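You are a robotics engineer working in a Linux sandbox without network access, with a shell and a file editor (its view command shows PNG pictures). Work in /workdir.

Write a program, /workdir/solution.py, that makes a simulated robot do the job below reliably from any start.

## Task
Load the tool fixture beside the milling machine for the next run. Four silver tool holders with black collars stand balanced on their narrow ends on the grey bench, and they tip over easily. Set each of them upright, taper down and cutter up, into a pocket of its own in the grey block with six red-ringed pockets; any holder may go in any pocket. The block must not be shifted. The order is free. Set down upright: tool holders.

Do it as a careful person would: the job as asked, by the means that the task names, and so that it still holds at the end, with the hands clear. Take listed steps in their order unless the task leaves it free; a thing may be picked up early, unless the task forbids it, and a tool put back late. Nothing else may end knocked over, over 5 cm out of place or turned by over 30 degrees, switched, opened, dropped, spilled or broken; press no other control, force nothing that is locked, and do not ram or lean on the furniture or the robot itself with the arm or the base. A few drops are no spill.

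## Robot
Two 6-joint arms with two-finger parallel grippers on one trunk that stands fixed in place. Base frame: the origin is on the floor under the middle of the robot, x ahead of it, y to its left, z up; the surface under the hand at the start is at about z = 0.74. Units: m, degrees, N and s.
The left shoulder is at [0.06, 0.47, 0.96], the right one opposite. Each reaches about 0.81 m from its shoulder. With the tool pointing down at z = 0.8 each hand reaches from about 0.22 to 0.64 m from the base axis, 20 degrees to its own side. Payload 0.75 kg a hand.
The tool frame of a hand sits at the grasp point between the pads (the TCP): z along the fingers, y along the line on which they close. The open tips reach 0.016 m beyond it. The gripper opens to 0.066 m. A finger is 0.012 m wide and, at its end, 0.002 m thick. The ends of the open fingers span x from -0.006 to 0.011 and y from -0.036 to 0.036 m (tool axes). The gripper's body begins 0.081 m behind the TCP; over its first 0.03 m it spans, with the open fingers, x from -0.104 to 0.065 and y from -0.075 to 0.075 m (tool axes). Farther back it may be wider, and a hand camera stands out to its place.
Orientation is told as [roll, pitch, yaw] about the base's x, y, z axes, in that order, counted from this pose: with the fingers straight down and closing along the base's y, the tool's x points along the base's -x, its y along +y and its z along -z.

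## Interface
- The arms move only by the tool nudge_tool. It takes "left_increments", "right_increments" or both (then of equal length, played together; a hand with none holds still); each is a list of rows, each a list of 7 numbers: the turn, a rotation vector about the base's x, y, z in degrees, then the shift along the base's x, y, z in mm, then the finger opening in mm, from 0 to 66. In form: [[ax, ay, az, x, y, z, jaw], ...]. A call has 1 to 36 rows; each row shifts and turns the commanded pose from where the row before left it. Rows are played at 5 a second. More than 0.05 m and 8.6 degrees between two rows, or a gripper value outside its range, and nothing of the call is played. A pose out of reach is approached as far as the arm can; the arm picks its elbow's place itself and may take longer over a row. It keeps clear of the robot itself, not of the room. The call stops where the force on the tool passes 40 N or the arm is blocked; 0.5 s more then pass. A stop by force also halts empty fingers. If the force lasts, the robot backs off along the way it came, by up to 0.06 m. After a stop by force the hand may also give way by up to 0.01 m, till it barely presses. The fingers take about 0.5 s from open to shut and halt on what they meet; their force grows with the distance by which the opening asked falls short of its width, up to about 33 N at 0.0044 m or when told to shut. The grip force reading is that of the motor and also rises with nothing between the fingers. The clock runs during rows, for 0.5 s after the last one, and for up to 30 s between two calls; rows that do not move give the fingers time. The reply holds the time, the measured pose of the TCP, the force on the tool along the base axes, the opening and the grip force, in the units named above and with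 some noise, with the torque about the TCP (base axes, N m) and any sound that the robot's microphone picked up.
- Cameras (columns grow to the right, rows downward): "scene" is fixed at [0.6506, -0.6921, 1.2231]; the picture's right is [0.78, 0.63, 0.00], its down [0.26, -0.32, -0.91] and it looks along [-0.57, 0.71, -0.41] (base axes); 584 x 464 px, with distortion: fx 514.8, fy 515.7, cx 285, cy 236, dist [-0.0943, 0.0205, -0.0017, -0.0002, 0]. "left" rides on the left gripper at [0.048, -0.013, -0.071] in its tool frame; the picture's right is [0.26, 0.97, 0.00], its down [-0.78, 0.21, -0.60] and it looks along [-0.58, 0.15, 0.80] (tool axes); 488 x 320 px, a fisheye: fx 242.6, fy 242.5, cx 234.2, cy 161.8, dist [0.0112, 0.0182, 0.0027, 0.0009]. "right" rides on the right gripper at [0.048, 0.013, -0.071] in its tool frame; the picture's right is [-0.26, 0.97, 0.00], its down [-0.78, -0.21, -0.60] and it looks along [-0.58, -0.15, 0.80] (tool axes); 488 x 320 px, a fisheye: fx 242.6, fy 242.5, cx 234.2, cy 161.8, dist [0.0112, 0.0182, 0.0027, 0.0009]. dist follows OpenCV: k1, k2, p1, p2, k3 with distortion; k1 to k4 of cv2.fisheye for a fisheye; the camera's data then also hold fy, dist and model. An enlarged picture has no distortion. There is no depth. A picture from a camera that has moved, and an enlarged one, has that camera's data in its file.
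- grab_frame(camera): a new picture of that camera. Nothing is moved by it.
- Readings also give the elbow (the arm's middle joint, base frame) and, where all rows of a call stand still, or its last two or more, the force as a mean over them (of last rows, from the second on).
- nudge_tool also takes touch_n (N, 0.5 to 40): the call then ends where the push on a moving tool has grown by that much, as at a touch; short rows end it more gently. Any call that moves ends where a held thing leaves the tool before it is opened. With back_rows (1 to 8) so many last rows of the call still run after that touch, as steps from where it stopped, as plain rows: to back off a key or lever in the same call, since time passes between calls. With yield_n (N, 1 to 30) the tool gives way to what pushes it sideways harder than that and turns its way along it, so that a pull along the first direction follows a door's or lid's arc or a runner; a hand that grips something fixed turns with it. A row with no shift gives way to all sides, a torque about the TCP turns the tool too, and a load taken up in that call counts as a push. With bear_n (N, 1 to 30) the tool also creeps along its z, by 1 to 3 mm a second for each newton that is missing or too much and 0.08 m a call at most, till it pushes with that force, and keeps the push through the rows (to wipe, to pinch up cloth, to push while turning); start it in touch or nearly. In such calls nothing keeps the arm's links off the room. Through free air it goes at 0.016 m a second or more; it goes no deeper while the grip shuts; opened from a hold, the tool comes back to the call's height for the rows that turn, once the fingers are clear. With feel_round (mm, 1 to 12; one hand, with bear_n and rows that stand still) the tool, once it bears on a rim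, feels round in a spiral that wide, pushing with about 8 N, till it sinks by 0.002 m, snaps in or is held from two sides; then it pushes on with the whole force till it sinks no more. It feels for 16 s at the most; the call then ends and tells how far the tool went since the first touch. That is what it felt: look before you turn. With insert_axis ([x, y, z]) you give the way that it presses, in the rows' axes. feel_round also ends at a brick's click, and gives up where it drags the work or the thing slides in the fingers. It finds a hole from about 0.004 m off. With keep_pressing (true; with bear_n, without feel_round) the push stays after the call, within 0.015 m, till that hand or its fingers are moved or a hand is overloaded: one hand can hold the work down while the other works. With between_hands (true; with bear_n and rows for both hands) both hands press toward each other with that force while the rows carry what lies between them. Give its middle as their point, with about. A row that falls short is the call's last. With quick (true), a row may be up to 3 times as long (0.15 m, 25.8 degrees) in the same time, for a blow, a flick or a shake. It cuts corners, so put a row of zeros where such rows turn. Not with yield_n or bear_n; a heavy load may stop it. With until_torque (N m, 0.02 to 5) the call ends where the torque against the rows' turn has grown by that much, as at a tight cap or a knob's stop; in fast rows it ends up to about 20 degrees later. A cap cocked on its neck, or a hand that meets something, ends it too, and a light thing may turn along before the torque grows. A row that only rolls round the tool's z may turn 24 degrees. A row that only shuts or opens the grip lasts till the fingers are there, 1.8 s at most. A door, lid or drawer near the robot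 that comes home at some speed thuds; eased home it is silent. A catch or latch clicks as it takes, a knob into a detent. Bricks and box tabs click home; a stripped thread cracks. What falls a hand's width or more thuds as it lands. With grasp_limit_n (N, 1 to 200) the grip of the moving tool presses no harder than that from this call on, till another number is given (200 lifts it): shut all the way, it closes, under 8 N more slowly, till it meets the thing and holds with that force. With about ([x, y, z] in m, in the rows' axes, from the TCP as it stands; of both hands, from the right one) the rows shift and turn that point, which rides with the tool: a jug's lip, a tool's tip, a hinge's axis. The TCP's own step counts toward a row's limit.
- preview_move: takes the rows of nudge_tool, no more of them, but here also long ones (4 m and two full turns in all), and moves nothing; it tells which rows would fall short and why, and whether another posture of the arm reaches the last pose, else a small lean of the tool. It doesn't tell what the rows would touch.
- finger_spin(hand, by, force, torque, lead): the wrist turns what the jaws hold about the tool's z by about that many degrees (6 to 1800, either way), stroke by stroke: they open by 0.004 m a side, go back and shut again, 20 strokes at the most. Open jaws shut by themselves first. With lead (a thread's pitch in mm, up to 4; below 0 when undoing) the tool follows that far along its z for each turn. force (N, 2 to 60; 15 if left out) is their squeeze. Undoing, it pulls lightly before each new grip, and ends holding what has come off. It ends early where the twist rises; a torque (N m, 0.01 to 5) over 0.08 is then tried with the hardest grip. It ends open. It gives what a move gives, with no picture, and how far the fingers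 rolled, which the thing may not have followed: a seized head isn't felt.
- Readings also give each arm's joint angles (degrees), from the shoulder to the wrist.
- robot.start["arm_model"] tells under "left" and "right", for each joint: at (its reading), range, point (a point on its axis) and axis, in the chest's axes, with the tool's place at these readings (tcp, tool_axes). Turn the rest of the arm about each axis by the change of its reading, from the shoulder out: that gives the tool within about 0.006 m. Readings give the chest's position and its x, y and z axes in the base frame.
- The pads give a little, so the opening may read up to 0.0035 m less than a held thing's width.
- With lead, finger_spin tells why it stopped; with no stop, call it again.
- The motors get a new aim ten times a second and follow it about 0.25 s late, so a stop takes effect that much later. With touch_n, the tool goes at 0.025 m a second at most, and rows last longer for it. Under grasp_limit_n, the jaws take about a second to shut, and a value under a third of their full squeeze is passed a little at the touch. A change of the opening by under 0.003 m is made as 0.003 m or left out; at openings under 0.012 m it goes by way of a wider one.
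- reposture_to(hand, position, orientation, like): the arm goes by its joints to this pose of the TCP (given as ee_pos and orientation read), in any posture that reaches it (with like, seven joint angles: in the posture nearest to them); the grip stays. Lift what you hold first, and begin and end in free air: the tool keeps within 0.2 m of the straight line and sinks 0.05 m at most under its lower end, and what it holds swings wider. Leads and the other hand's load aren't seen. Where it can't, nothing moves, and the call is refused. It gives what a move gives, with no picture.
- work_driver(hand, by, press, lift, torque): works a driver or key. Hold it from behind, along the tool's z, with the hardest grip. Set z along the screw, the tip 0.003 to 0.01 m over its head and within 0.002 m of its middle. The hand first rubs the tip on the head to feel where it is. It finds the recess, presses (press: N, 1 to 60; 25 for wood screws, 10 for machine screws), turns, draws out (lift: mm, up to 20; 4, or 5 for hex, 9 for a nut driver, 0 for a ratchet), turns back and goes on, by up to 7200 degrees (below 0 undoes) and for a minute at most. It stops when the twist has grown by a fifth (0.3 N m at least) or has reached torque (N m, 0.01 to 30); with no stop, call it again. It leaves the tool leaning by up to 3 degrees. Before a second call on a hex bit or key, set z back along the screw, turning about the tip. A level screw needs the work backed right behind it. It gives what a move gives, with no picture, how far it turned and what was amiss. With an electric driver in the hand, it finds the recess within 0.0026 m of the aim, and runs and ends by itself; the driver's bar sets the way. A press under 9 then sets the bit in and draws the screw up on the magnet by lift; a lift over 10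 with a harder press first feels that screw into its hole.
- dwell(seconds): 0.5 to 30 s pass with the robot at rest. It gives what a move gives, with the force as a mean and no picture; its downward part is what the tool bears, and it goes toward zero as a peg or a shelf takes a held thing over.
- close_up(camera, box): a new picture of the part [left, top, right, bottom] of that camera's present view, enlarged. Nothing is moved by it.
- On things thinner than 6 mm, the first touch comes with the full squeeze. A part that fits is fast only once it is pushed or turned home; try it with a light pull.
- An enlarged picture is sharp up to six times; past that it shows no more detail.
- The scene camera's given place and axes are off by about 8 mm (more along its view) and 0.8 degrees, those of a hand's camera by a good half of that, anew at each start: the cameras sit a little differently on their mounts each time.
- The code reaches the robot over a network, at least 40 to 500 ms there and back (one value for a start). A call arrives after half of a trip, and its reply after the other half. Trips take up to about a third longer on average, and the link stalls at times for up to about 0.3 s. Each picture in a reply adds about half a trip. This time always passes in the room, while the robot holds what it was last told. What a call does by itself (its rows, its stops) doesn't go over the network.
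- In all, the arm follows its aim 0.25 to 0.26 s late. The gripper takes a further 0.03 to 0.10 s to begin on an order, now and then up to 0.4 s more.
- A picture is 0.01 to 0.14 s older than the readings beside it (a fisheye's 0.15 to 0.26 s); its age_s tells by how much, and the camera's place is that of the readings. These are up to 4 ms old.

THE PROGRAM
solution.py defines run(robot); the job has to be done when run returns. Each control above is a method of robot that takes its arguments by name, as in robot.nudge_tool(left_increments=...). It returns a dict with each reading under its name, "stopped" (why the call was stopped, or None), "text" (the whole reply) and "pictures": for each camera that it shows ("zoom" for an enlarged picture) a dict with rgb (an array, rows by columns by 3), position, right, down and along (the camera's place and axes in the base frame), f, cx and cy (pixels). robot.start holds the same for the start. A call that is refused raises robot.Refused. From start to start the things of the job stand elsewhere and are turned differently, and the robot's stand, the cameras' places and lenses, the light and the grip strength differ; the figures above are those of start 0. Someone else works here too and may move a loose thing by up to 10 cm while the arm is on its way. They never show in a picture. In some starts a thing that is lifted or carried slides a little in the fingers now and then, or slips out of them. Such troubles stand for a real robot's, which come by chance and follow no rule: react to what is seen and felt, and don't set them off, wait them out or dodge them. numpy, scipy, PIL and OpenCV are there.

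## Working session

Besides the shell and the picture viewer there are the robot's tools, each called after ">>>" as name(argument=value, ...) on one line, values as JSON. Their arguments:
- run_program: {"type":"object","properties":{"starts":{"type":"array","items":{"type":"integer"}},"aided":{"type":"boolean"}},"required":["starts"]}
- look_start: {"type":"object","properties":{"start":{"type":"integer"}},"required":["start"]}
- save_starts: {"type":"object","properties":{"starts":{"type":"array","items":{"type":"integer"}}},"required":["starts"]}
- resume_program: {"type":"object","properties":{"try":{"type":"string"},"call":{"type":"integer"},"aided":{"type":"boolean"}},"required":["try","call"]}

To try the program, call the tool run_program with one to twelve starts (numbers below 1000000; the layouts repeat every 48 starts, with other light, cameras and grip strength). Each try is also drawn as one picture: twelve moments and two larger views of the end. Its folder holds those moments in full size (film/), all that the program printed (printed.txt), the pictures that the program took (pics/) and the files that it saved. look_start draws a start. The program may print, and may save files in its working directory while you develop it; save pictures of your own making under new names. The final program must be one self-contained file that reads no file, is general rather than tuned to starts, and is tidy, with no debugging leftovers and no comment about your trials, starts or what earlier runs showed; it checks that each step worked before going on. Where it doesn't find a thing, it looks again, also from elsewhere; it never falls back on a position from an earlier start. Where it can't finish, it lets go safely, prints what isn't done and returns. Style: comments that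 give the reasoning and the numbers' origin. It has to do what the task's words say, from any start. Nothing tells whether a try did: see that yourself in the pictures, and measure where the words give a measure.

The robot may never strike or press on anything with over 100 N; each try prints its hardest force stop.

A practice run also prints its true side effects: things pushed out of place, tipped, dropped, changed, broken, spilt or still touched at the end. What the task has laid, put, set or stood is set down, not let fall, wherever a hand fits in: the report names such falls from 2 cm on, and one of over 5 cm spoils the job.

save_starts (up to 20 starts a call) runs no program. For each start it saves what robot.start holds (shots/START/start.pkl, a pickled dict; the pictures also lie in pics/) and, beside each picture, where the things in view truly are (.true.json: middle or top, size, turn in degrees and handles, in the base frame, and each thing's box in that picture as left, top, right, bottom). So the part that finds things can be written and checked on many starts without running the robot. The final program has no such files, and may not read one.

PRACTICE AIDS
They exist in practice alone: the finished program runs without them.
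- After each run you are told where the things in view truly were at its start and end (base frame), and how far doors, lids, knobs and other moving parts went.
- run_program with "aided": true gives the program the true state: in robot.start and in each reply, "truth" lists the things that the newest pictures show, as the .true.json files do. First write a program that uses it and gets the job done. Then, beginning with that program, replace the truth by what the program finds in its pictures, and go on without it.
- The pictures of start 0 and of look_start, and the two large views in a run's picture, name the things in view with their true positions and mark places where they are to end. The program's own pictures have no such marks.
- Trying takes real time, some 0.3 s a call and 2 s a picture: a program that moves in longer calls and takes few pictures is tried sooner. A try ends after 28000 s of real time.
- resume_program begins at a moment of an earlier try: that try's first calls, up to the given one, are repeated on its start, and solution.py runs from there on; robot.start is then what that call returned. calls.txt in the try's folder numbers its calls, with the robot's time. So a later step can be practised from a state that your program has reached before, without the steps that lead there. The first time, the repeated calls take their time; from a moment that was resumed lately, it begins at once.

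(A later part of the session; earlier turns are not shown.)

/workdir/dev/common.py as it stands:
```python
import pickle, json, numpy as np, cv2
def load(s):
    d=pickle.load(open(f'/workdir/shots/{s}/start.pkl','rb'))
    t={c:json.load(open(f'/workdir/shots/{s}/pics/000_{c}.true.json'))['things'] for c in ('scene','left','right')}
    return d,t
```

View /workdir/dev/m1.png

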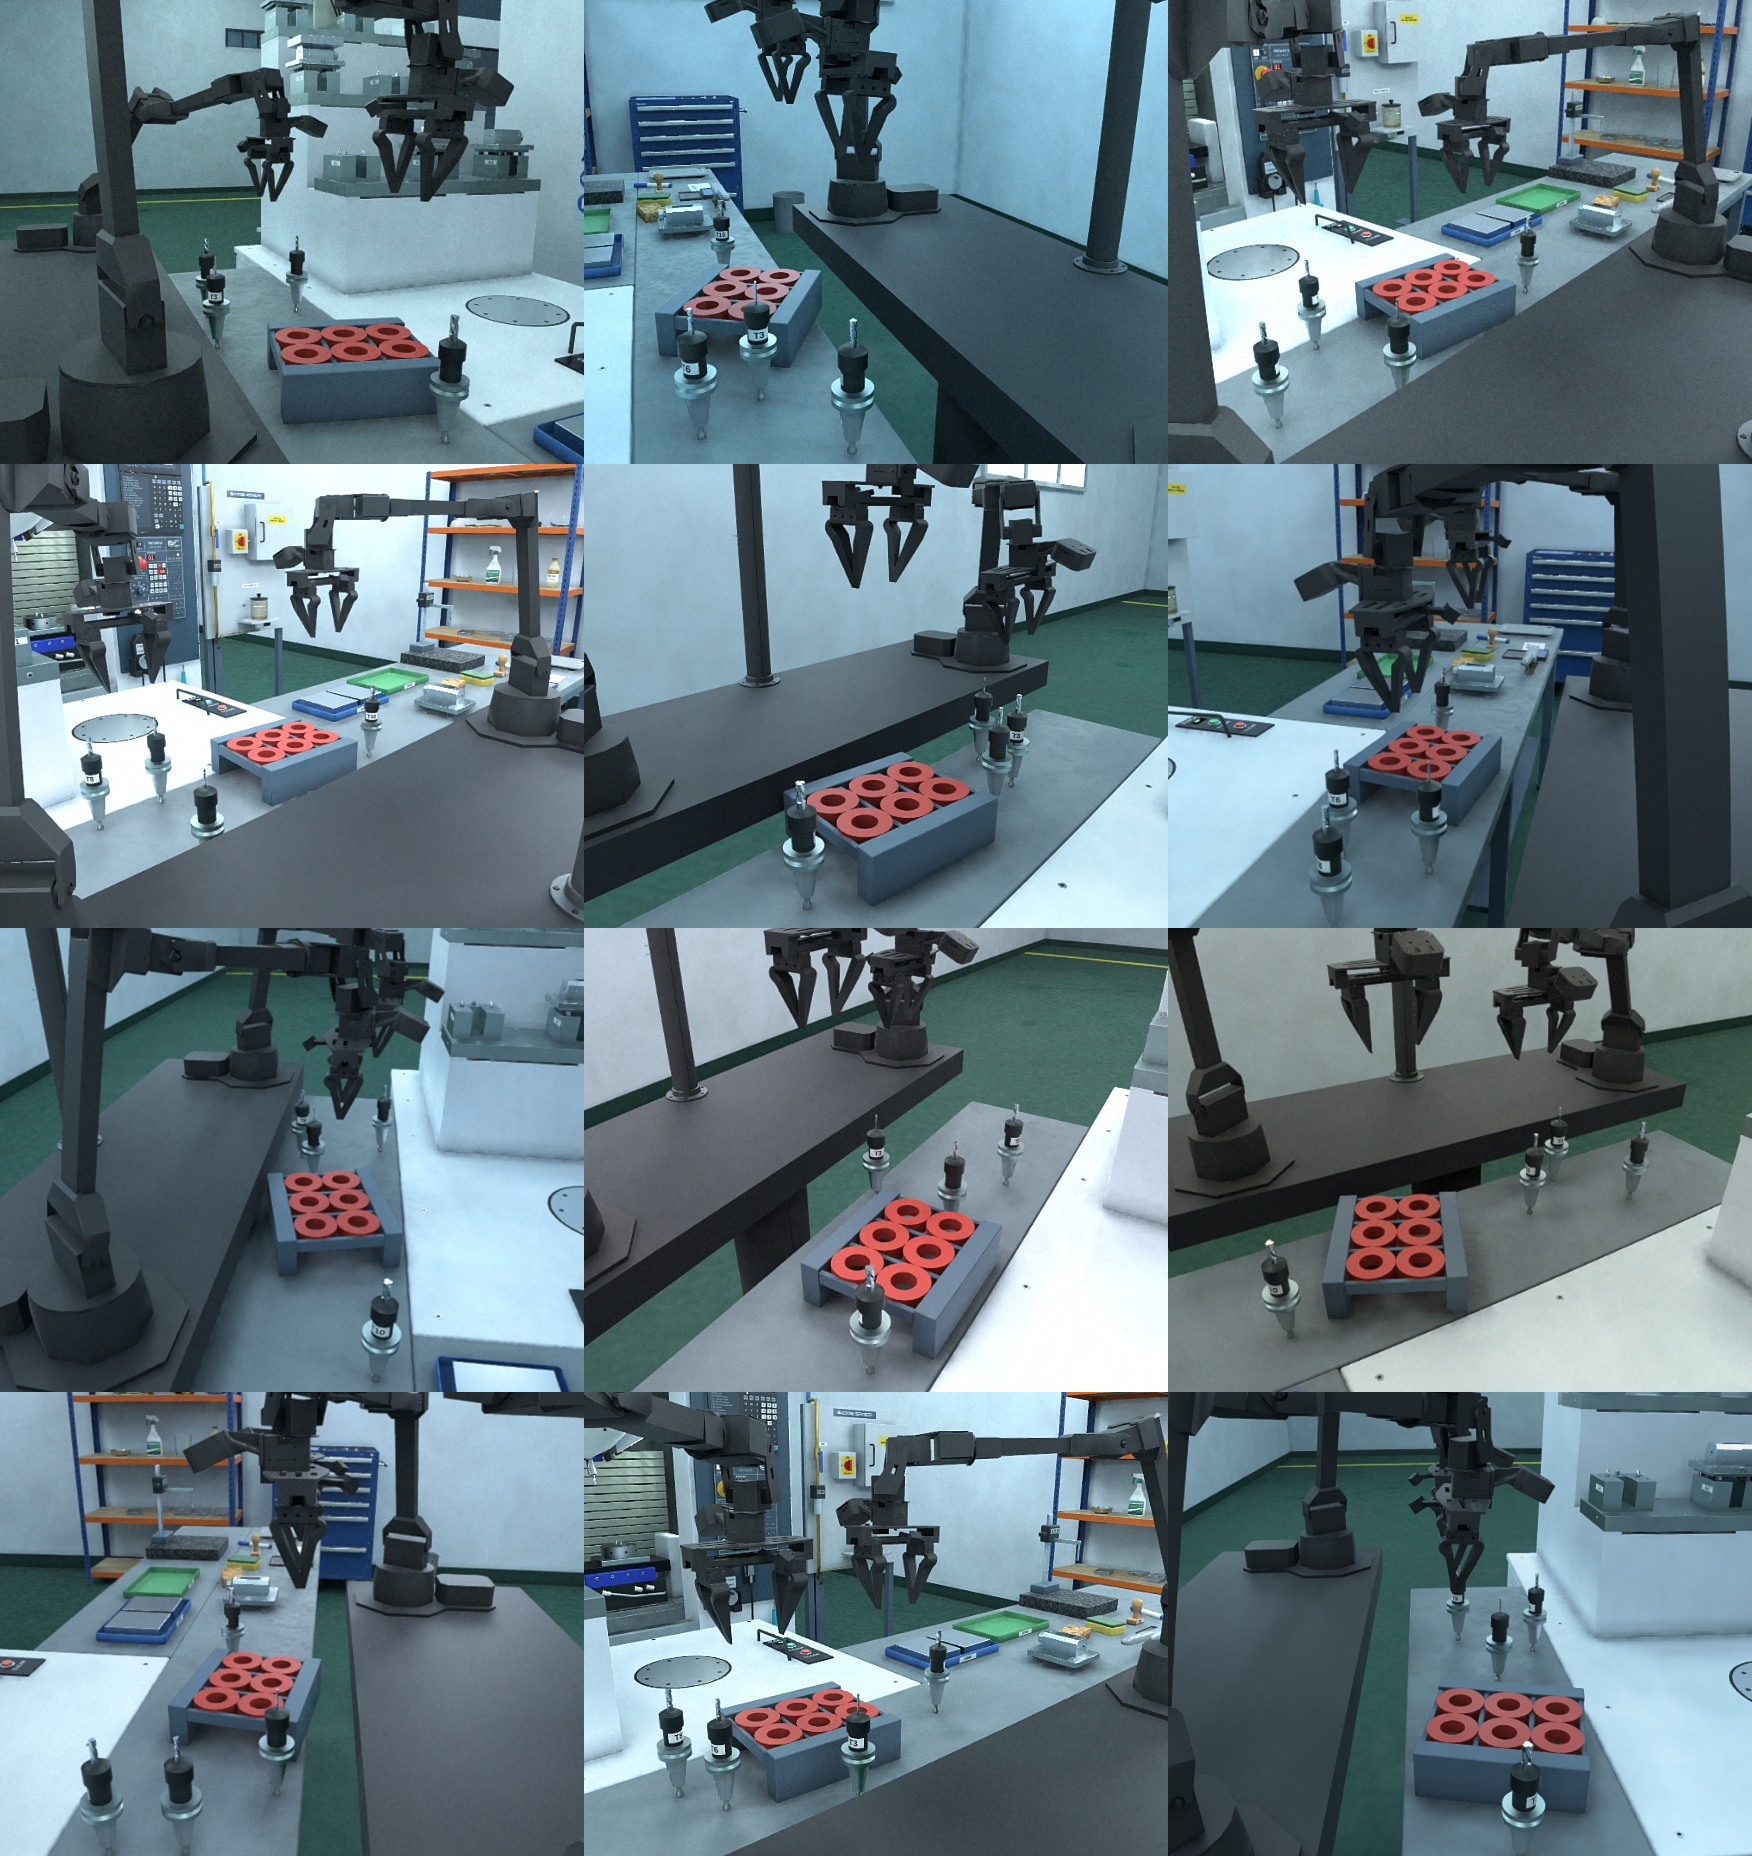

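View /workdir/dev/m2.png

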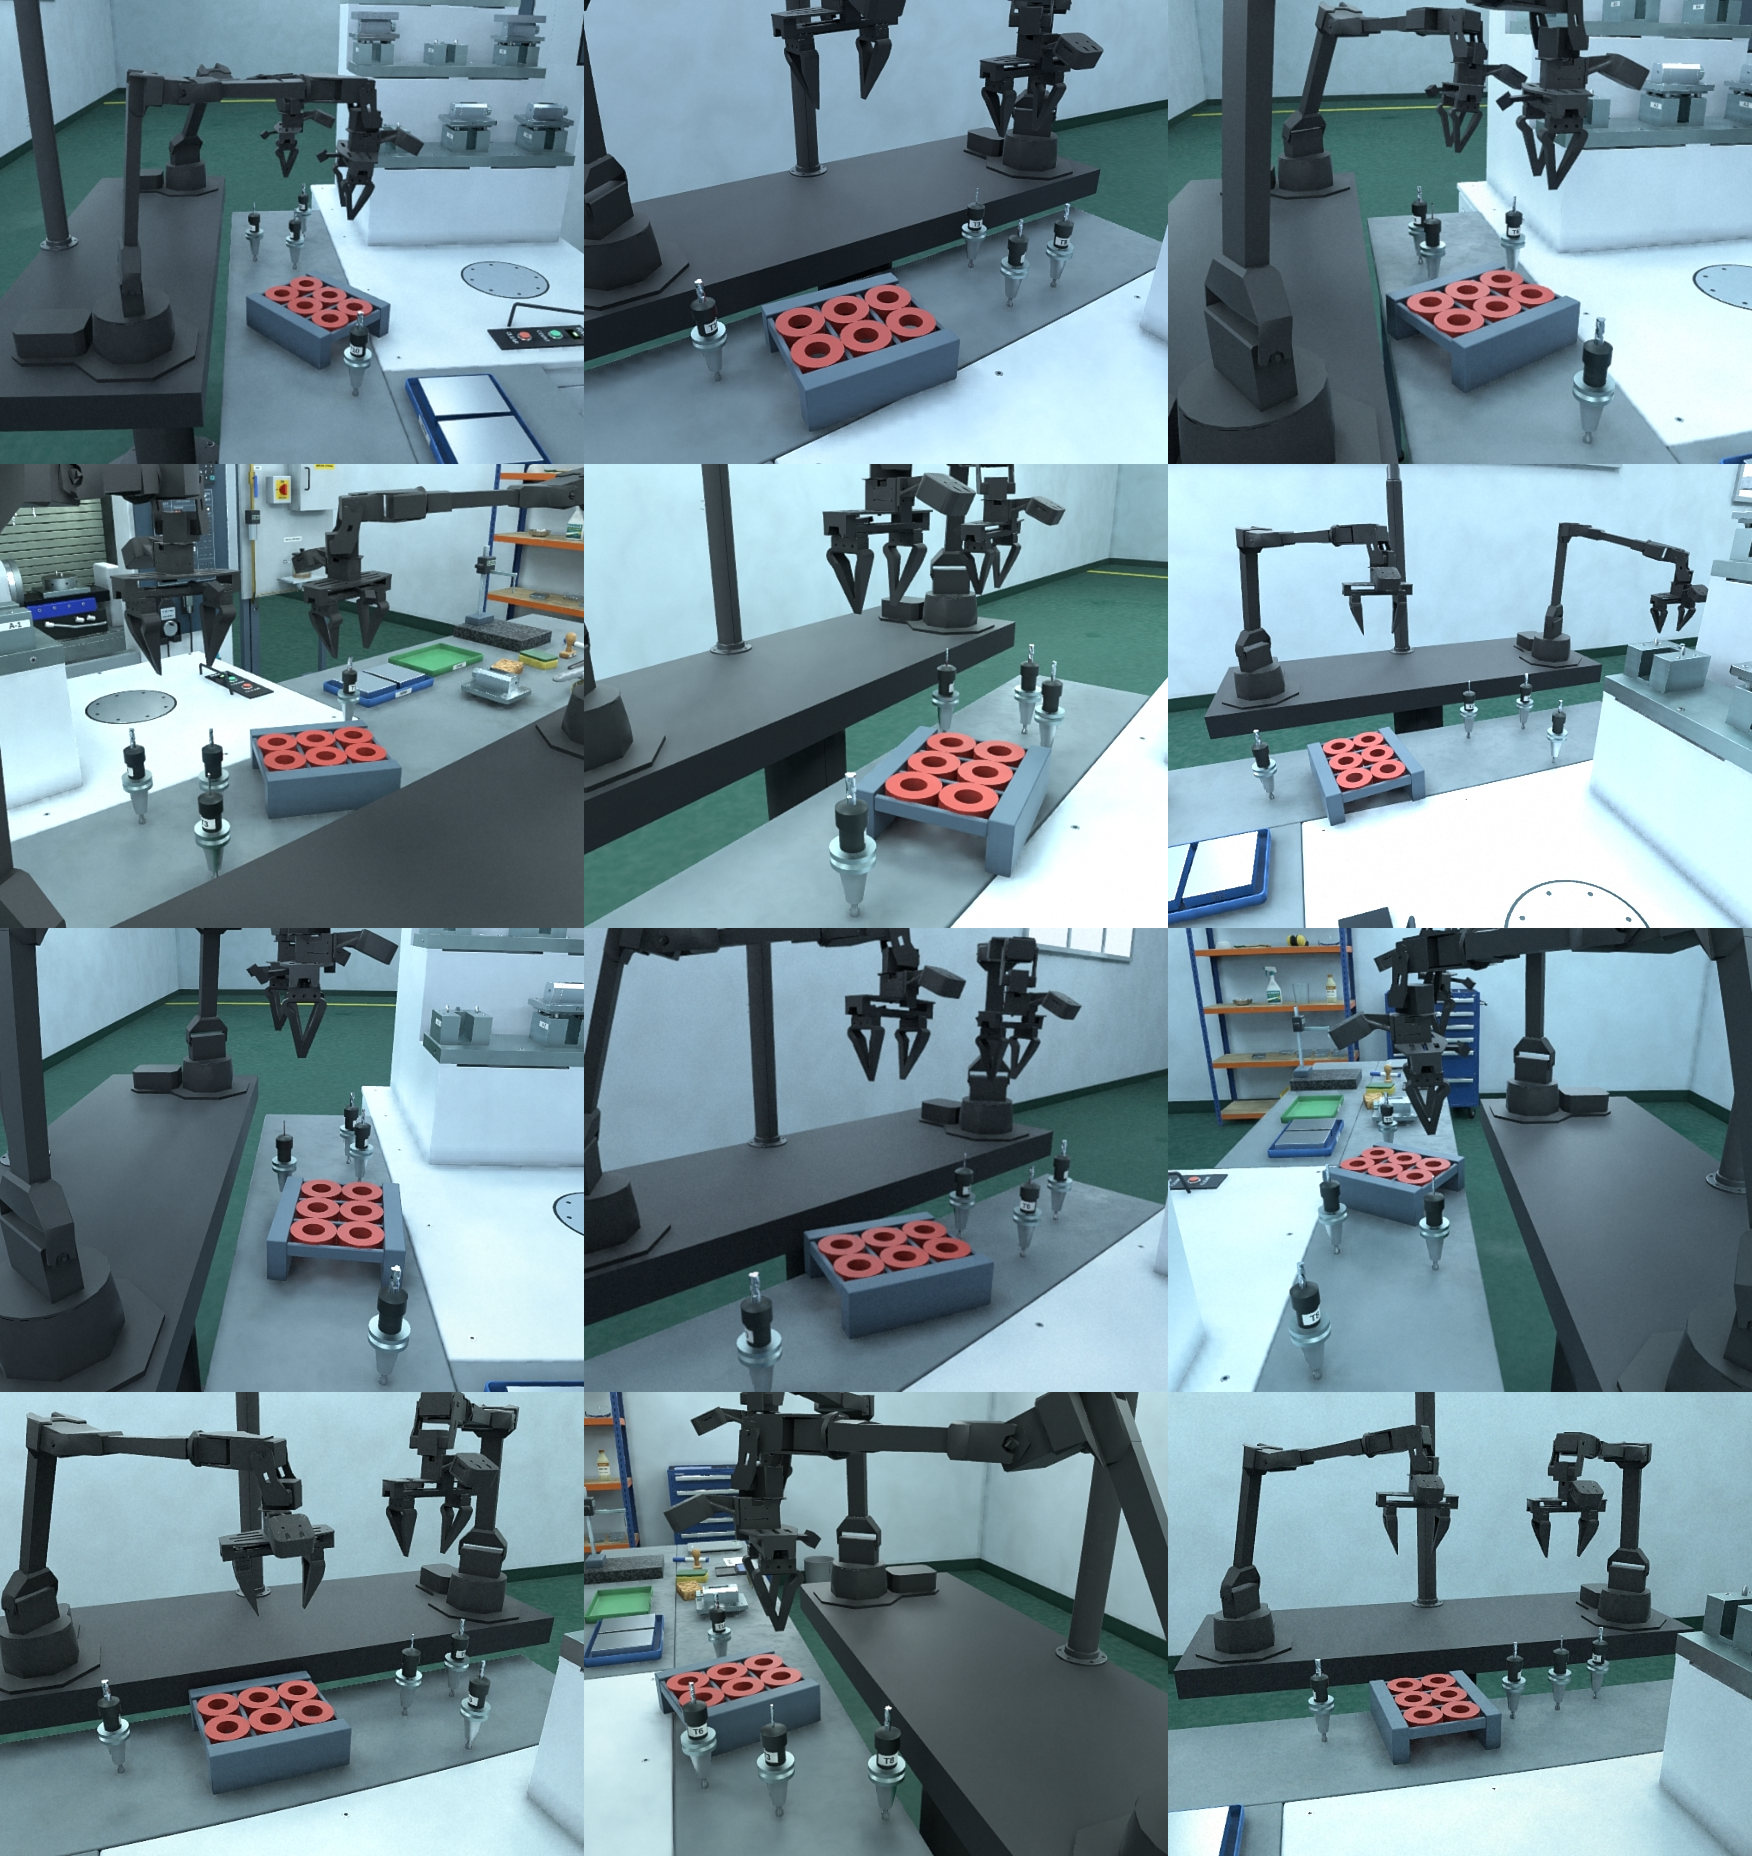

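>>> look_start(start=9)

```text
clock: 0.0
left_ee_pos: [0.353, 0.0296, 1.0039]
left_orientation: [0.8, 0.4, -0.1]
left_wrist_force: [1.7, -2.1, 0.9]
left_wrist_torque: [0.03, 0.08, -0.02]
left_gripper_width: 0.0659
left_grasp_force: 0.0
left_joint angles: [56.4, 39.2, 0.0, 41.4, 0.0, 100.3, 56.2]
left_elbow: [0.1911, 0.274, 1.1549]
right_ee_pos: [0.3932, -0.3628, 1.1013]
right_orientation: [-0.1, 0.5, 0.1]
right_wrist_force: [-0.3, -0.5, -0.4]
right_wrist_torque: [0.01, -0.01, -0.03]
right_gripper_width: 0.0659
right_grasp_force: 0.0
right_joint angles: [17.8, -0.9, 0.0, 83.2, 0.1, 98.3, 17.7]
right_elbow: [0.1119, -0.453, 1.261]
chest position: [0.0, 0.0001, 0.96]
chest axes: [[1.0, -0.0002, 0.0], [0.0002, 1.0, 0.0], [0.0, 0.0, 1.0]]
pictures: runs/003_start9/pics/000_scene.png, runs/003_start9/pics/000_right.png, runs/003_start9/pics/000_left.png
```

```bash
cd /workdir; cat > dev/rec.py <<'E'

# ---- development recorder ----
import pickle as _pk
class _Rec:
    def __init__(s, robot):
        s._r = robot; s.start = robot.start; s.Refused = robot.Refused; s.log = [('start', {}, robot.start)]
    def __getattr__(s, n):
        f = getattr(s._r, n)
        def g(**k):
            r = f(**k); s.log.append((n, k, r)); return r
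        return g
_run0 = run
def run(robot):
    r = _Rec(robot)
    try:
        _run0(r)
    finally:
        _pk.dump(r.log, open('log.pkl', 'wb'))
E
cat > dev/exp1.py <<'E'
import numpy as np, time
from scipy.spatial.transform import Rotation as Rot
def run(robot):
    s=robot.start
    print([k for k in s]); print(s.get('truth'))
    for b in ([170,300,260,420],[280,255,470,415],[440,180,520,305],[270,0,400,130],[400,0,540,160]):
        r=robot.close_up(camera='scene',box=b)
        z=r['pictures']['zoom']; print({k:(v if k!='rgb' else v.shape) for k,v in z.items()})
    print(r['text'])
    r=robot.close_up(camera='left',box=[130,60,350,200])
    z=r['pictures']['zoom']; print({k:(v if k!='rgb' else v.shape) for k,v in z.items()})
    for rows in ([[0,0,0,0,0,0,66]],[[0,0,0,0,0,20,66]]*3,[[0,0,0,0,0,0,66]],[[0,0,0,0,0,0,66]],[[0,0,0,0,20,0,66]]*5,[[0,0,0,0,0,0,66]],[[0,0,0,0,2,0,66]],[[0,0,0,0,2,0,66]],[[0,0,0,0,-2,0,66]],[[0,0,0,0,-2,0,66]],[[0,0,0,0,-2,0,66]],[[0,0,0,0,-2,0,66]],[[0,0,0,0,0,0,30]]):
        r=robot.nudge_tool(left_increments=rows)
        print(rows[0],len(rows),r['clock'],r['left_ee_pos'],r['left_orientation'],r['left_joint angles'],r['left_wrist_force'],list(r['pictures']))
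    print(r['text'])
    r=robot.grab_frame(camera='left'); print(r['text'])
    r=robot.nudge_tool(left_increments=[[0,0,0,0,0,0,0]])
    r=robot.grab_frame(camera='left')
    r=robot.preview_move(left_increments=[[0,0,0,0,-500,0,66]]); print(r)
    r=robot.dwell(seconds=0.5); print(r['text'])
E
cat dev/exp1.py dev/rec.py > solution.py
```

```text
(no output)
```

>>> run_program(starts=[0], aided=true)

```text
start 0: the program ran to its end; ended at 20 s after 24 calls; force stops 0; side effects: none; picture: runs/004_start0/film.png
truly, at the start (base frame, m): tool holder middle [0.419, 0.099, 0.821], turned 9.0 degrees; tool holder rack middle [0.353, -0.118, 0.775], turned 14.0 degrees; tool holder middle [0.269, -0.371, 0.821], turned 172.0 degrees; tool holder middle [0.219, 0.098, 0.821], turned -167.0 degrees; tool holder middle [0.347, 0.209, 0.821], turned -126.0 degrees
truly, at the end (base frame, m): tool holder middle [0.419, 0.099, 0.821], turned 9.0 degrees; tool holder rack middle [0.353, -0.118, 0.775], turned 14.0 degrees; tool holder middle [0.269, -0.371, 0.821], turned 172.0 degrees; tool holder middle [0.219, 0.098, 0.821], turned -167.0 degrees; tool holder middle [0.347, 0.209, 0.821], turned -126.0 degrees
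h: 0.0301
left_grasp_force: 0.1
left_joint angles: [42.1, 1.6, 0.0, 86.9, 0.2, 92.4, 42.1]
left_elbow: [0.1112, 0.4241, 1.258]
right_ee_pos: [0.3037, -0.182, 1.0999]
right_orientation: [-0.6, 0.2, 0.1]
right_wrist_force: [0.4, -1.0, -1.6]
right_mean force: [-0.19, -0.76, -0.76]
right_wrist_torque: [0.13, -0.03, 0.04]
right_gripper_width: 0.0661
right_grasp_force: 0.1
right_joint angles: [49.9, 4.5, 0.0, 76.9, -0.2, 99.3, 49.7]
right_elbow: [0.1128, -0.407, 1.254]
left joints allow a turn about the tool's z of: [210.0, -130.0]
chest position: [-0.0002, -0.0001, 0.9601]
chest axes: [[1.0, 0.0, 0.0], [0.0, 1.0, 0.0], [0.0, 0.0, 1.0]]
taken
{'stopped': None, 'text': 'left hand would fall short: row 1 (row 1: the arm is stretched; short by 0.297 m and 0.0 degrees; no clear posture reaches the last pose from here)', 'left hand would fall short': 'row 1 (row 1: the arm is stretched; short by 0.297 m and 0.0 degrees; no clear posture reaches the last pose from here)', 'truth': [{'name': 'tool holder', 'centre': [0.419, 0.099, 0.821], 'size': [0.046, 0.046, 0.162], 'yaw': 9.0, 'tilt': 0, 'foot_top_z': [0.74, 0.902]}, {'name': 'tool holder rack', 'centre': [0.353, -0.118, 0.775], 'size': [0.2, 0.22, 0.07], 'yaw': 14.0, 'tilt': 0, 'foot_top_z': [0.74, 0.81]}, {'name': 'tool holder', 'centre': [0.269, -0.371, 0.821], 'size': [0.046, 0.046, 0.162], 'yaw': 172.0, 'tilt': 0, 'foot_top_z': [0.74, 0.902]}, {'name': 'tool holder', 'centre': [0.219, 0.098, 0.821], 'size': [0.046, 0.046, 0.162], 'yaw': -167.0, 'tilt': 0, 'foot_top_z': [0.74, 0.902]}, {'name': 'tool holder', 'centre': [0.347, 0.209, 0.821], 'size': [0.046, 0.046, 0.162], 'yaw': -126.0, 'tilt': 0, 'foot_top_z': [0.74, 0.902]}], 'pictures': {}}
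clock: 20.2
left_ee_pos: [0.3299, 0.2238, 1.0666]
left_orientation: [0.5, 0.6, -0.1]
left_wrist_force: [1.3, 0.2, 0.5]
left_mean force: [0.42, 0.61, -0.38]
left_wrist_torque: [0.17, 0.27, -0.02]
left_gripper_width: 0.0
left_grasp_force: 25.9
left_joint angles: [42.3, 1.6, 0.0, 86.8, 0.1, 92.4, 42.2]
left_elbow: [0.11, 0.4239, 1.2581]
right_ee_pos: [0.3036, -0.182, 1.0999]
right_orientation: [-0.6, 0.2, 0.1]
right_wrist_force: [-1.3, 0.2, -0.8]
right_mean force: [-0.41, -0.39, -0.53]
right_wrist_torque: [0.1, 0.01, 0.02]
right_gripper_width: 0.0661
right_grasp_force: 0.0
right_joint angles: [49.9, 4.5, 0.0, 76.9, -0.2, 99.3, 49.7]
right_elbow: [0.1128, -0.407, 1.254]
chest position: [-0.0002, -0.0001, 0.9601]
chest axes: [[1.0, 0.0, 0.0], [0.0, 1.0, 0.0], [0.0, 0.0, 1.0]]
```

```bash
cd /workdir; ls runs/004_start0 runs/004_start0/pics; grep -E "^\[|^\{" runs/004_start0/printed.txt | cut -c1-420 | head -24; cat runs/004_start0/calls.txt | cut -c1-100 | head -30
```

```text
runs/004_start0:
calls.txt
film
film.png
log.pkl
pics
printed.txt
solution.py

runs/004_start0/pics:
000_left.json
000_left.png
000_right.json
000_right.png
000_scene.json
000_scene.png
001_zoom.json
001_zoom.png
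002_zoom.json
002_zoom.png
003_zoom.json
003_zoom.png
004_zoom.json
004_zoom.png
005_zoom.json
005_zoom.png
006_zoom.json
006_zoom.png
023_left.json
023_left.png
025_left.json
025_left.png
['stopped', 'text', 'clock', 'left_ee_pos', 'left_orientation', 'left_wrist_force', 'left_wrist_torque', 'left_gripper_width', 'left_grasp_force', 'left_joint angles', 'left_elbow', 'right_ee_pos', 'right_orientation', 'right_wrist_force', 'right_wrist_torque', 'right_gripper_width', 'right_grasp_force', 'right_joint angles', 'right_elbow', 'chest position', 'chest axes', 'truth', 'pictures', 'arm_model']
[{'name': 'tool holder', 'centre': [0.419, 0.099, 0.821], 'size': [0.046, 0.046, 0.162], 'yaw': 9.0, 'tilt': 0, 'foot_top_z': [0.74, 0.902]}, {'name': 'tool holder rack', 'centre': [0.353, -0.118, 0.775], 'size': [0.2, 0.22, 0.07], 'yaw': 14.0, 'tilt': 0, 'foot_top_z': [0.74, 0.81]}, {'name': 'tool holder', 'centre': [0.269, -0.371, 0.821], 'size': [0.046, 0.046, 0.162], 'yaw': 172.0, 'tilt': 0, 'foot_top_z': [0.74, 
{'position': array([ 0.6506, -0.6921,  1.2231]), 'right': array([0.779, 0.627, 0.   ]), 'down': array([ 0.2582, -0.3208, -0.9113]), 'along': array([-0.5714,  0.7099, -0.4118]), 'f': 1932.2, 'cx': 558.7, 'cy': -240.4, 'age_s': 0.081, 'rgb': (462, 584, 3)}
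{'position': array([ 0.6506, -0.6921,  1.2231]), 'right': array([0.779, 0.627, 0.   ]), 'down': array([ 0.2582, -0.3208, -0.9113]), 'along': array([-0.5714,  0.7099, -0.4118]), 'f': 1445.8, 'cx': 32.6, 'cy': -53.4, 'age_s': 0.1, 'rgb': (462, 584, 3)}
{'position': array([ 0.6506, -0.6921,  1.2231]), 'right': array([0.779, 0.627, 0.   ]), 'down': array([ 0.2582, -0.3208, -0.9113]), 'along': array([-0.5714,  0.7099, -0.4118]), 'f': 1864.9, 'cx': -426.5, 'cy': 206.1, 'age_s': 0.086, 'rgb': (462, 584, 3)}
{'position': array([ 0.6506, -0.6921,  1.2231]), 'right': array([0.779, 0.627, 0.   ]), 'down': array([ 0.2582, -0.3208, -0.9113]), 'along': array([-0.5714,  0.7099, -0.4118]), 'f': 1767.3, 'cx': 116.0, 'cy': 826.3, 'age_s': 0.085, 'rgb': (462, 584, 3)}
{'position': array([ 0.6506, -0.6921,  1.2231]), 'right': array([0.779, 0.627, 0.   ]), 'down': array([ 0.2582, -0.3208, -0.9113]), 'along': array([-0.5714,  0.7099, -0.4118]), 'f': 1410.0, 'cx': -230.5, 'cy': 670.9, 'age_s': 0.094, 'rgb': (462, 584, 3)}
{'position': array([0.2831, 0.1147, 1.0774]), 'right': array([-0.2546,  0.967 ,  0.0133]), 'down': array([0.7811, 0.1976, 0.5923]), 'along': array([ 0.57  ,  0.1611, -0.8057]), 'f': 471.8, 'cx': 228.9, 'cy': 317.2, 'age_s': 0.193, 'rgb': (488, 488, 3)}
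[0, 0, 0, 0, 0, 0, 66] 1 3.3 [0.3297, 0.1288, 1.0055] [0.7, 0.6, 0.0] [51.7, 15.9, 0.0, 79.3, 0.1, 85.7, 51.6] [1.7, -2.5, 3.3] []
[0, 0, 0, 0, 0, 20, 66] 3 4.7 [0.3295, 0.1296, 1.0602] [0.8, 0.7, 0.0] [51.6, 15.9, 0.0, 68.9, 0.1, 96.4, 51.6] [-5.7, 7.8, -9.0] []
[0, 0, 0, 0, 0, 0, 66] 1 5.7 [0.3296, 0.1294, 1.0615] [0.7, 0.6, 0.0] [51.6, 15.9, 0.0, 68.6, 0.1, 96.6, 51.6] [-6.5, 8.2, -8.2] []
[0, 0, 0, 0, 0, 0, 66] 1 6.7 [0.3296, 0.1293, 1.0617] [0.7, 0.6, 0.0] [51.6, 15.9, 0.0, 68.5, 0.1, 96.6, 51.6] [-6.5, 7.8, -7.1] []
[0, 0, 0, 0, 20, 0, 66] 5 8.5 [0.3314, 0.2237, 1.0621] [1.0, 1.1, 0.0] [42.2, 2.4, 0.0, 86.8, 0.0, 92.4, 42.1] [11.0, -10.9, 6.3] []
[0, 0, 0, 0, 0, 0, 66] 1 9.5 [0.3312, 0.2241, 1.0618] [1.0, 1.1, 0.0] [42.2, 2.3, 0.0, 86.9, 0.0, 92.3, 42.1] [12.3, -11.3, 6.1] []
[0, 0, 0, 0, 2, 0, 66] 1 10.4 [0.3318, 0.2263, 1.0621] [1.0, 1.1, 0.0] [41.9, 2.1, 0.0, 87.2, 0.0, 92.3, 41.8] [11.9, -12.5, 6.0] []
[0, 0, 0, 0, 2, 0, 66] 1 11.4 [0.3325, 0.2285, 1.0624] [0.9, 1.1, 0.0] [41.5, 1.8, 0.0, 87.3, 0.0, 92.3, 41.5] [10.8, -11.4, 4.8] []
[0, 0, 0, 0, -2, 0, 66] 1 12.4 [0.3318, 0.229, 1.0624] [1.0, 1.1, 0.0] [41.5, 1.7, 0.0, 87.5, 0.1, 92.3, 41.5] [3.4, -4.0, -0.9] []
[0, 0, 0, 0, -2, 0, 66] 1 13.4 [0.3311, 0.2283, 1.0628] [0.9, 1.1, 0.0] [41.7, 1.7, 0.0, 87.5, 0.1, 92.3, 41.6] [-1.5, 2.6, -7.4] []
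[0, 0, 0, 0, -2, 0, 66] 1 14.4 [0.3306, 0.2273, 1.0631] [0.9, 1.0, 0.0] [41.9, 1.7, 0.0, 87.4, 0.1, 92.3, 41.8] [-3.7, 5.3, -7.7] []
[0, 0, 0, 0, -2, 0, 66] 1 15.3 [0.3302, 0.2262, 1.0642] [0.7, 0.9, 0.0] [42.1, 1.6, 0.0, 87.3, 0.1, 92.3, 42.0] [-4.5, 6.1, -8.1] []
[0, 0, 0, 0, 0, 0, 30] 1 16.5 [0.3303, 0.2248, 1.066] [0.5, 0.8, 0.0] [42.1, 1.6, 0.0, 86.9, 0.2, 92.4, 42.1] [-6.8, 6.2, -8.0] []
{'stopped': None, 'text': 'left hand would fall short: row 1 (row 1: the arm is stretched; short by 0.297 m and 0.0 degrees; no clear posture reaches the last pose from here)', 'left hand would fall short': 'row 1 (row 1: the arm is stretched; short by 0.297 m and 0.0 degrees; no clear posture reaches the last pose from here)', 'truth': [{'name': 'tool holder', 'centre': [0.419, 0.099, 0.821], 'size': [0.046, 0.046, 
1 0.2 s close_up
2 0.6 s close_up
3 1.0 s close_up
4 1.4 s close_up
5 1.8 s close_up
6 2.2 s close_up
7 3.3 s nudge_tool
8 4.7 s nudge_tool
9 5.7 s nudge_tool
10 6.7 s nudge_tool
11 8.5 s nudge_tool
12 9.5 s nudge_tool
13 10.4 s nudge_tool
14 11.4 s nudge_tool
15 12.4 s nudge_tool
16 13.4 s nudge_tool
17 14.4 s nudge_tool
18 15.3 s nudge_tool
19 16.5 s nudge_tool
20 16.8 s grab_frame
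21 18.1 s nudge_tool
22 18.4 s grab_frame
23 18.8 s preview_move
24 20.2 s dwell
```

```bash
cd /workdir; cat >> dev/common.py <<'E'
def montage(ims, cols, fn, rgb=True):
    h=max(i.shape[0] for i in ims); w=max(i.shape[1] for i in ims)
    rows=(len(ims)+cols-1)//cols
    M=np.zeros((rows*h,cols*w,3),np.uint8)
    for k,i in enumerate(ims):
        M[k//cols*h:k//cols*h+i.shape[0],k%cols*w:k%cols*w+i.shape[1]]=i
    cv2.imwrite(fn,M[...,::-1] if rgb else M)
def log(run):
    import glob
    return pickle.load(open(sorted(glob.glob(f'/workdir/runs/{run}*/log.pkl'))[0],'rb'))
E
cd dev; python3 -c "
from common import *
L=log('004')
ims=[p['rgb'] for n,k,r in L[1:] for p in r['pictures'].values()]
montage(ims,3,'a.png')
"
```

```text
(no output)
```

View /workdir/dev/a.png

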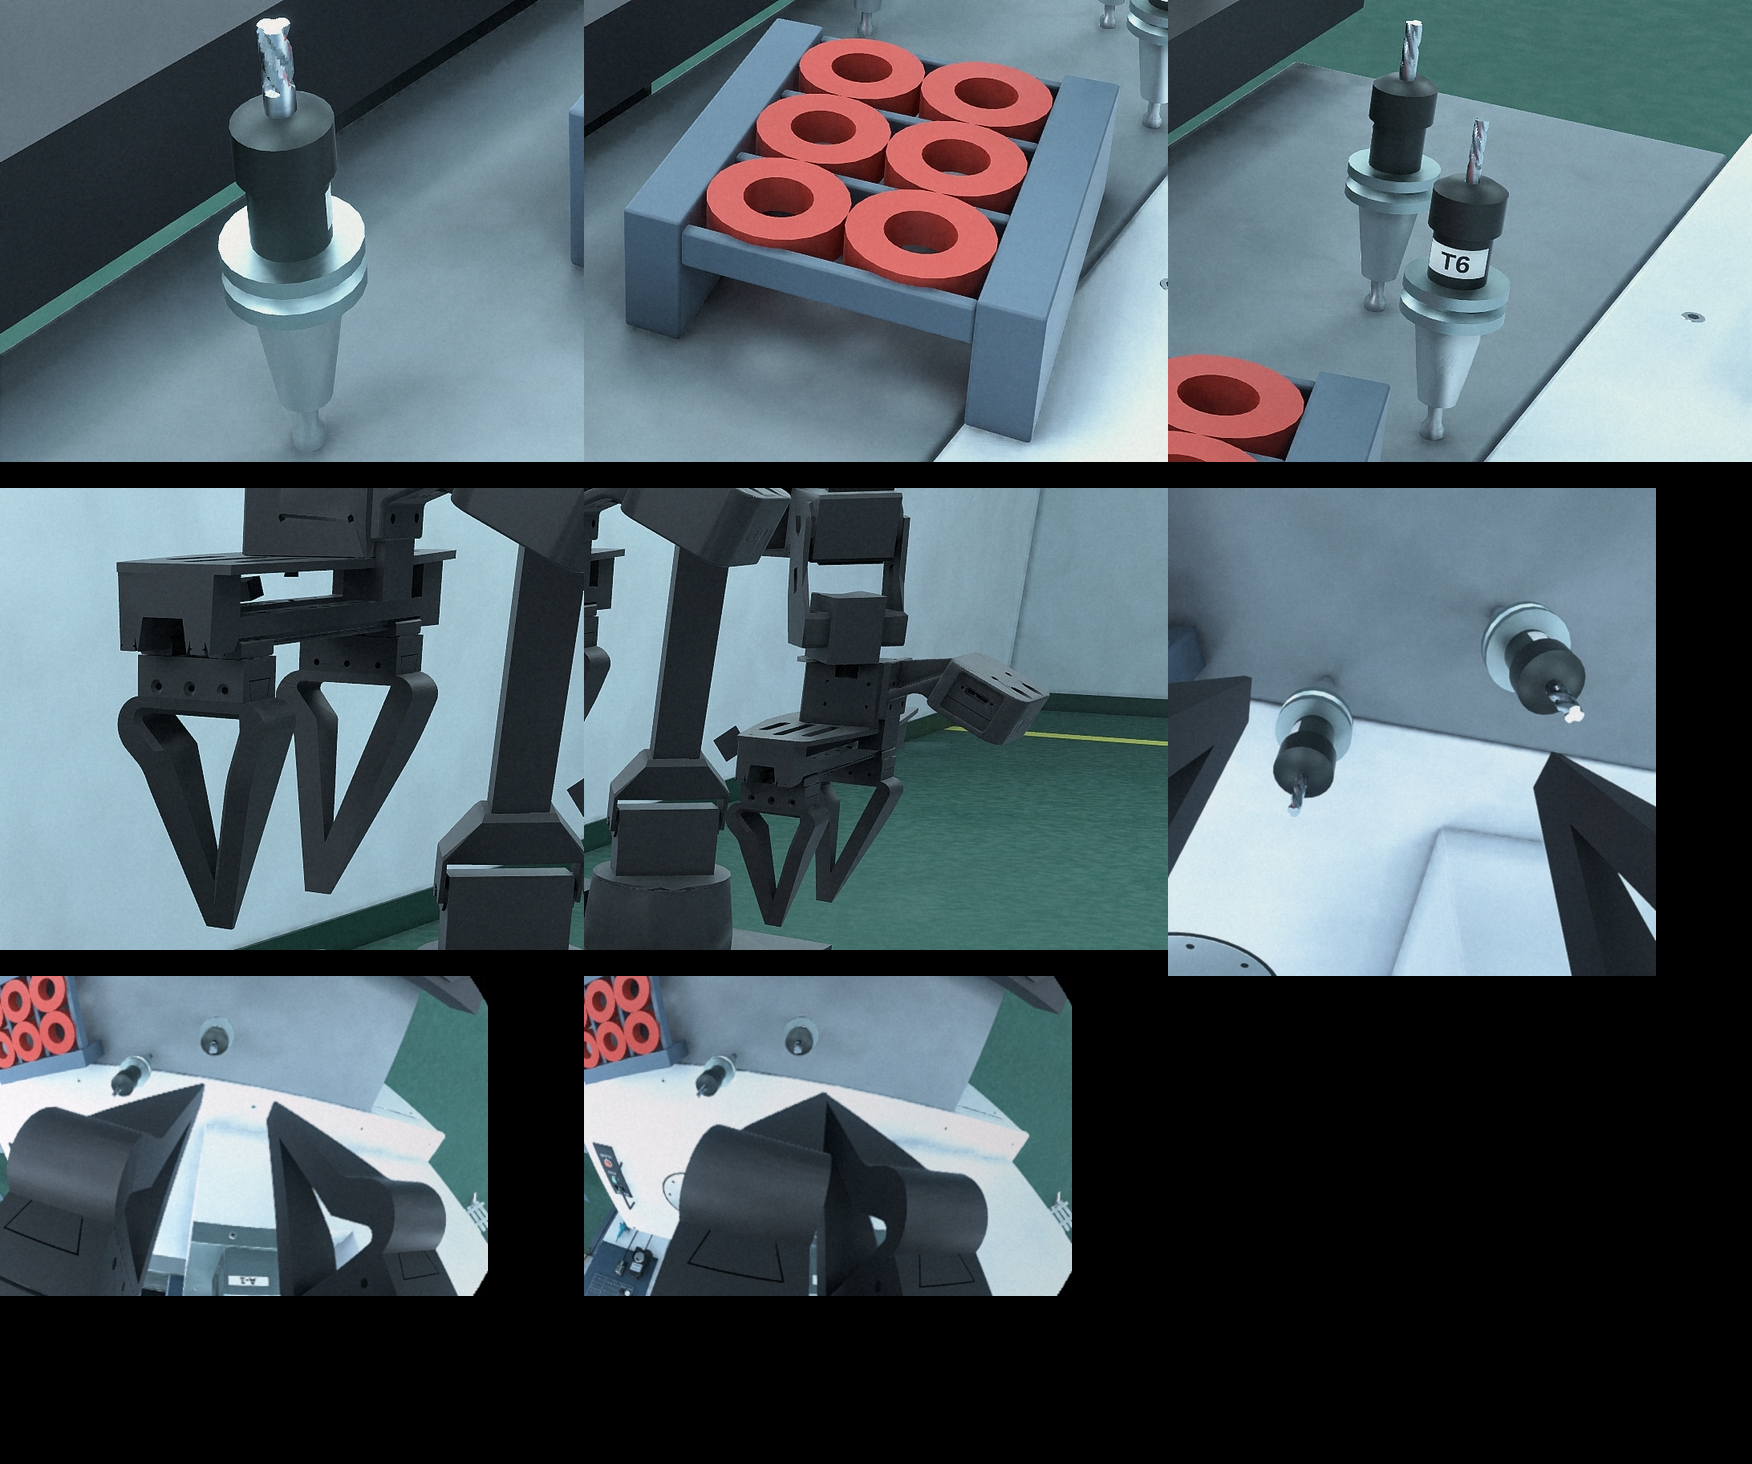

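```bash
cd /workdir/dev; cat > geo.py <<'E'
import numpy as np, cv2
from scipy.spatial.transform import Rotation as Rot
from scipy.optimize import least_squares
def rot(v): return cv2.Rodrigues(np.asarray(v,float))[0]
def rotvec(R): return Rot.from_matrix(R).as_rotvec()
def unit(v):
    v=np.asarray(v,float); return v/np.linalg.norm(v,axis=-1,keepdims=True)
def pose(R=np.eye(3),p=(0,0,0)):
    T=np.eye(4); T[:3,:3]=R; T[:3,3]=p; return T
def inv(T): return pose(T[:3,:3].T,-T[:3,:3].T@T[:3,3])
def apply(T,P): return np.asarray(P)@T[:3,:3].T+T[:3,3]
def ortho(M):
    u,_,v=np.linalg.svd(M); return u@v
DOWN=np.diag([-1.,1,-1])
def read_pose(r,h): return pose(Rot.from_euler('xyz',r[h+'_orientation'],degrees=True).as_matrix()@DOWN,r[h+'_ee_pos'])
class Pic:
    def __init__(s,d):
        s.rgb=d['rgb']; s.T=pose(ortho(np.array([d['right'],d['down'],d['along']]).T),d['position'])
        s.f=np.array([d['f'],d.get('fy',d['f'])]); s.c=np.array([d['cx'],d['cy']]); s.model=d.get('model'); s.k=d.get('dist')
    def px(s,P):
        x=P[...,:2]/np.maximum(P[...,2:],1e-4)
        if s.model=='fisheye':
            r=np.linalg.norm(P[...,:2],axis=-1,keepdims=True)+1e-12; t=np.arctan2(r,P[...,2:]); t2=t*t; k=s.k
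            x=P[...,:2]/r*t*(1+t2*(k[0]+t2*(k[1]+t2*(k[2]+t2*k[3]))))
        elif s.model:
            k=s.k; r2=(x*x).sum(-1,keepdims=True); a,b=x[...,:1],x[...,1:]
            x=x*(1+r2*(k[0]+r2*(k[1]+r2*k[4])))+np.concatenate([2*k[2]*a*b+k[3]*(r2+2*a*a),k[2]*(r2+2*b*b)+2*k[3]*a*b],-1)
        return x*s.f+s.c
    def wpx(s,P,T=None): return s.px(apply(inv(s.T if T is None else T),P))
E
python3 -c "
from common import *; from geo import *
L=log('004')
for n,k,r in L[18:]:
    if 'clock' in r: print(n,r['clock'],r['left_ee_pos'],r['left_orientation'],r['left_wrist_force'])
    else: print(n,list(r))
print(list(L[1][2]))
# rectify holder onto plane through axis, facing camera
outs=[]
for i,c in ((1,[0.269,-0.371]),(3,[0.419,0.099])):
    p=Pic(L[i][2]['pictures']['zoom'])
    print(p.wpx(np.array([c+[0.74],c+[0.902]])))
im=L[1][2]['pictures']['zoom']['rgb'][:,190:400]; im2=L[3][2]['pictures']['zoom']['rgb'][:,190:400]
montage([cv2.resize(i,None,fx=3,fy=3,interpolation=cv2.INTER_CUBIC) for i in (im,im2)],2,'a.png')
"
```

```text
nudge_tool 15.3 [0.3302, 0.2262, 1.0642] [0.7, 0.9, 0.0] [-4.5, 6.1, -8.1]
nudge_tool 16.5 [0.3303, 0.2248, 1.066] [0.5, 0.8, 0.0] [-6.8, 6.2, -8.0]
grab_frame ['stopped', 'text', 'taken', 'truth', 'pictures']
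nudge_tool 18.1 [0.3298, 0.224, 1.0664] [0.5, 0.7, -0.1] [-0.4, 0.8, -1.2]
grab_frame ['stopped', 'text', 'taken', 'truth', 'pictures']
preview_move ['stopped', 'text', 'left hand would fall short', 'truth', 'pictures']
dwell 20.2 [0.3299, 0.2238, 1.0666] [0.5, 0.6, -0.1] [1.3, 0.2, 0.5]
['stopped', 'text', '3.75 times; it has an f, cx and cy of its own', 'truth', 'pictures']
[[271.28216983 474.76223343]
 [238.11944781  63.95137769]]
[[232.71384129 470.65456099]
 [285.94236119 158.77455551]]
```

```bash
cd /workdir/dev; cat > mot.py <<'E'
SH={'left':np.array([0.06,0.47,0.96]),'right':np.array([0.06,-0.47,0.96])}
def tool_R(az,tilt): return rot([0,0,az])@rot([0,-tilt,0])@DOWN
def planar(h,p,tilt,daz=0):
    d=np.array(p)-SH[h]; return pose(tool_R(np.arctan2(d[1],d[0])+np.radians(daz),np.radians(tilt)),p)
class Mv:
    def __init__(s,robot):
        s.robot=robot; s.cmd={h:read_pose(robot.start,h) for h in SH}; s.jaw={h:66 for h in SH}; s.r=robot.start
    def go(s,h,Ts,jaw=None,step=0.03,astep=6,hold=0,tag='',**kw):
        if jaw is not None: s.jaw[h]=jaw
        rows=[]
        for T in Ts:
            C=s.cmd[h]; w=np.degrees(rotvec(T[:3,:3]@C[:3,:3].T)); d=T[:3,3]-C[:3,3]
            n=max(1,int(np.ceil(max(np.linalg.norm(d)/step,np.linalg.norm(w)/astep))))
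            rows+=[[*(w/n),*(d/n*1000),s.jaw[h]]]*n; s.cmd[h]=T
        rows+=[[0]*6+[s.jaw[h]]]*hold
        rows=[[float(x) for x in r] for r in rows]
        for i in range(0,len(rows),36):
            s.r=s.robot.nudge_tool(**{h+'_increments':rows[i:i+36]},**kw)
        s.show(h,tag)
    def show(s,h,tag):
        r=s.r; M=read_pose(r,h); C=s.cmd[h]; r['cmd_'+h]=C
        print(tag,h,r['clock'],'err',((M[:3,3]-C[:3,3])*1000).round(1),np.degrees(rotvec(C[:3,:3].T@M[:3,:3])).round(1),'F',r[h+'_wrist_force'],r[h+'_joint angles'],r[h+'_gripper_width'],r[h+'_grasp_force'],r['stopped'] or '')
E
cat > exp2.py <<'E'
def run(robot):
    m=Mv(robot); rng=np.random.default_rng(1)
    rack=np.array([t['centre'] for t in robot.start['truth'] if 'rack' in t['name']][0]); rack[2]=0.81
    park={'left':planar('left',[0.30,0.36,1.05],0),'right':planar('right',[0.30,-0.50,1.05],0)}
    for h in SH: m.go(h,[park[h]],tag='park')
    robot.grab_frame(camera='scene')
    p=Pic(robot.start['pictures']['scene']); uv=p.wpx(rack+np.array([[a,b,0] for a in(-.1,.1) for b in (-.1,.1)]))
    robot.close_up(camera='scene',box=[int(x) for x in (*uv.min(0),*uv.max(0))])
    for h in SH:
        d=rack-SH[h]; D=np.hypot(*d[:2]); az=np.arctan2(d[1],d[0])
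        for i in range(16):
            while True:
                tilt=rng.uniform(0,60); z=rng.uniform(0.97,1.04); a=az+rng.uniform(-0.15,0.45)*(1 if h=='left' else -1)
                rad=rng.uniform(0.22,0.72); daz=rng.uniform(-25,25) if i%3==2 else 0
                P=SH[h]+[rad*np.cos(a),rad*np.sin(a),z-0.96]; T=planar(h,P,tilt,daz)
                w=P-0.2*T[:3,2]
                if not 0.28<np.linalg.norm(w-SH[h])<0.58 or np.hypot(*(w-SH[h])[:2])<0.2 or P[0]<0.2 or P[0]>0.52: continue
                c=Pic(robot.start['pictures'][h]); Tc=T@inv(read_pose(robot.start,h))@c.T
                u=c.wpx(rack,Tc)
                if 100<u[0]<380 and 35<u[1]<110: break
            m.go(h,[T],hold=2,tag='mv')
            robot.grab_frame(camera=h)
            if i==3:
                m.r=robot.dwell(seconds=3); m.show(h,'dwell')
            if i==5: m.go(h,[],jaw=50,hold=1,tag='jaw'); m.go(h,[],jaw=66,hold=1,tag='jaw'); robot.grab_frame(camera=h)
            if i==7: m.go(h,[],hold=10,tag='hold')
            if i==9: m.go(h,[],jaw=0,hold=1,tag='jaw0'); m.go(h,[],jaw=66,hold=1,tag='jaw'); robot.grab_frame(camera=h)
        robot.close_up(camera=h,box=[130,60,350,200])
        m.go(h,[park[h]],tag='park')
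E
cat geo.py mot.py exp2.py rec.py > ../solution.py
```

```text
(no output)
```

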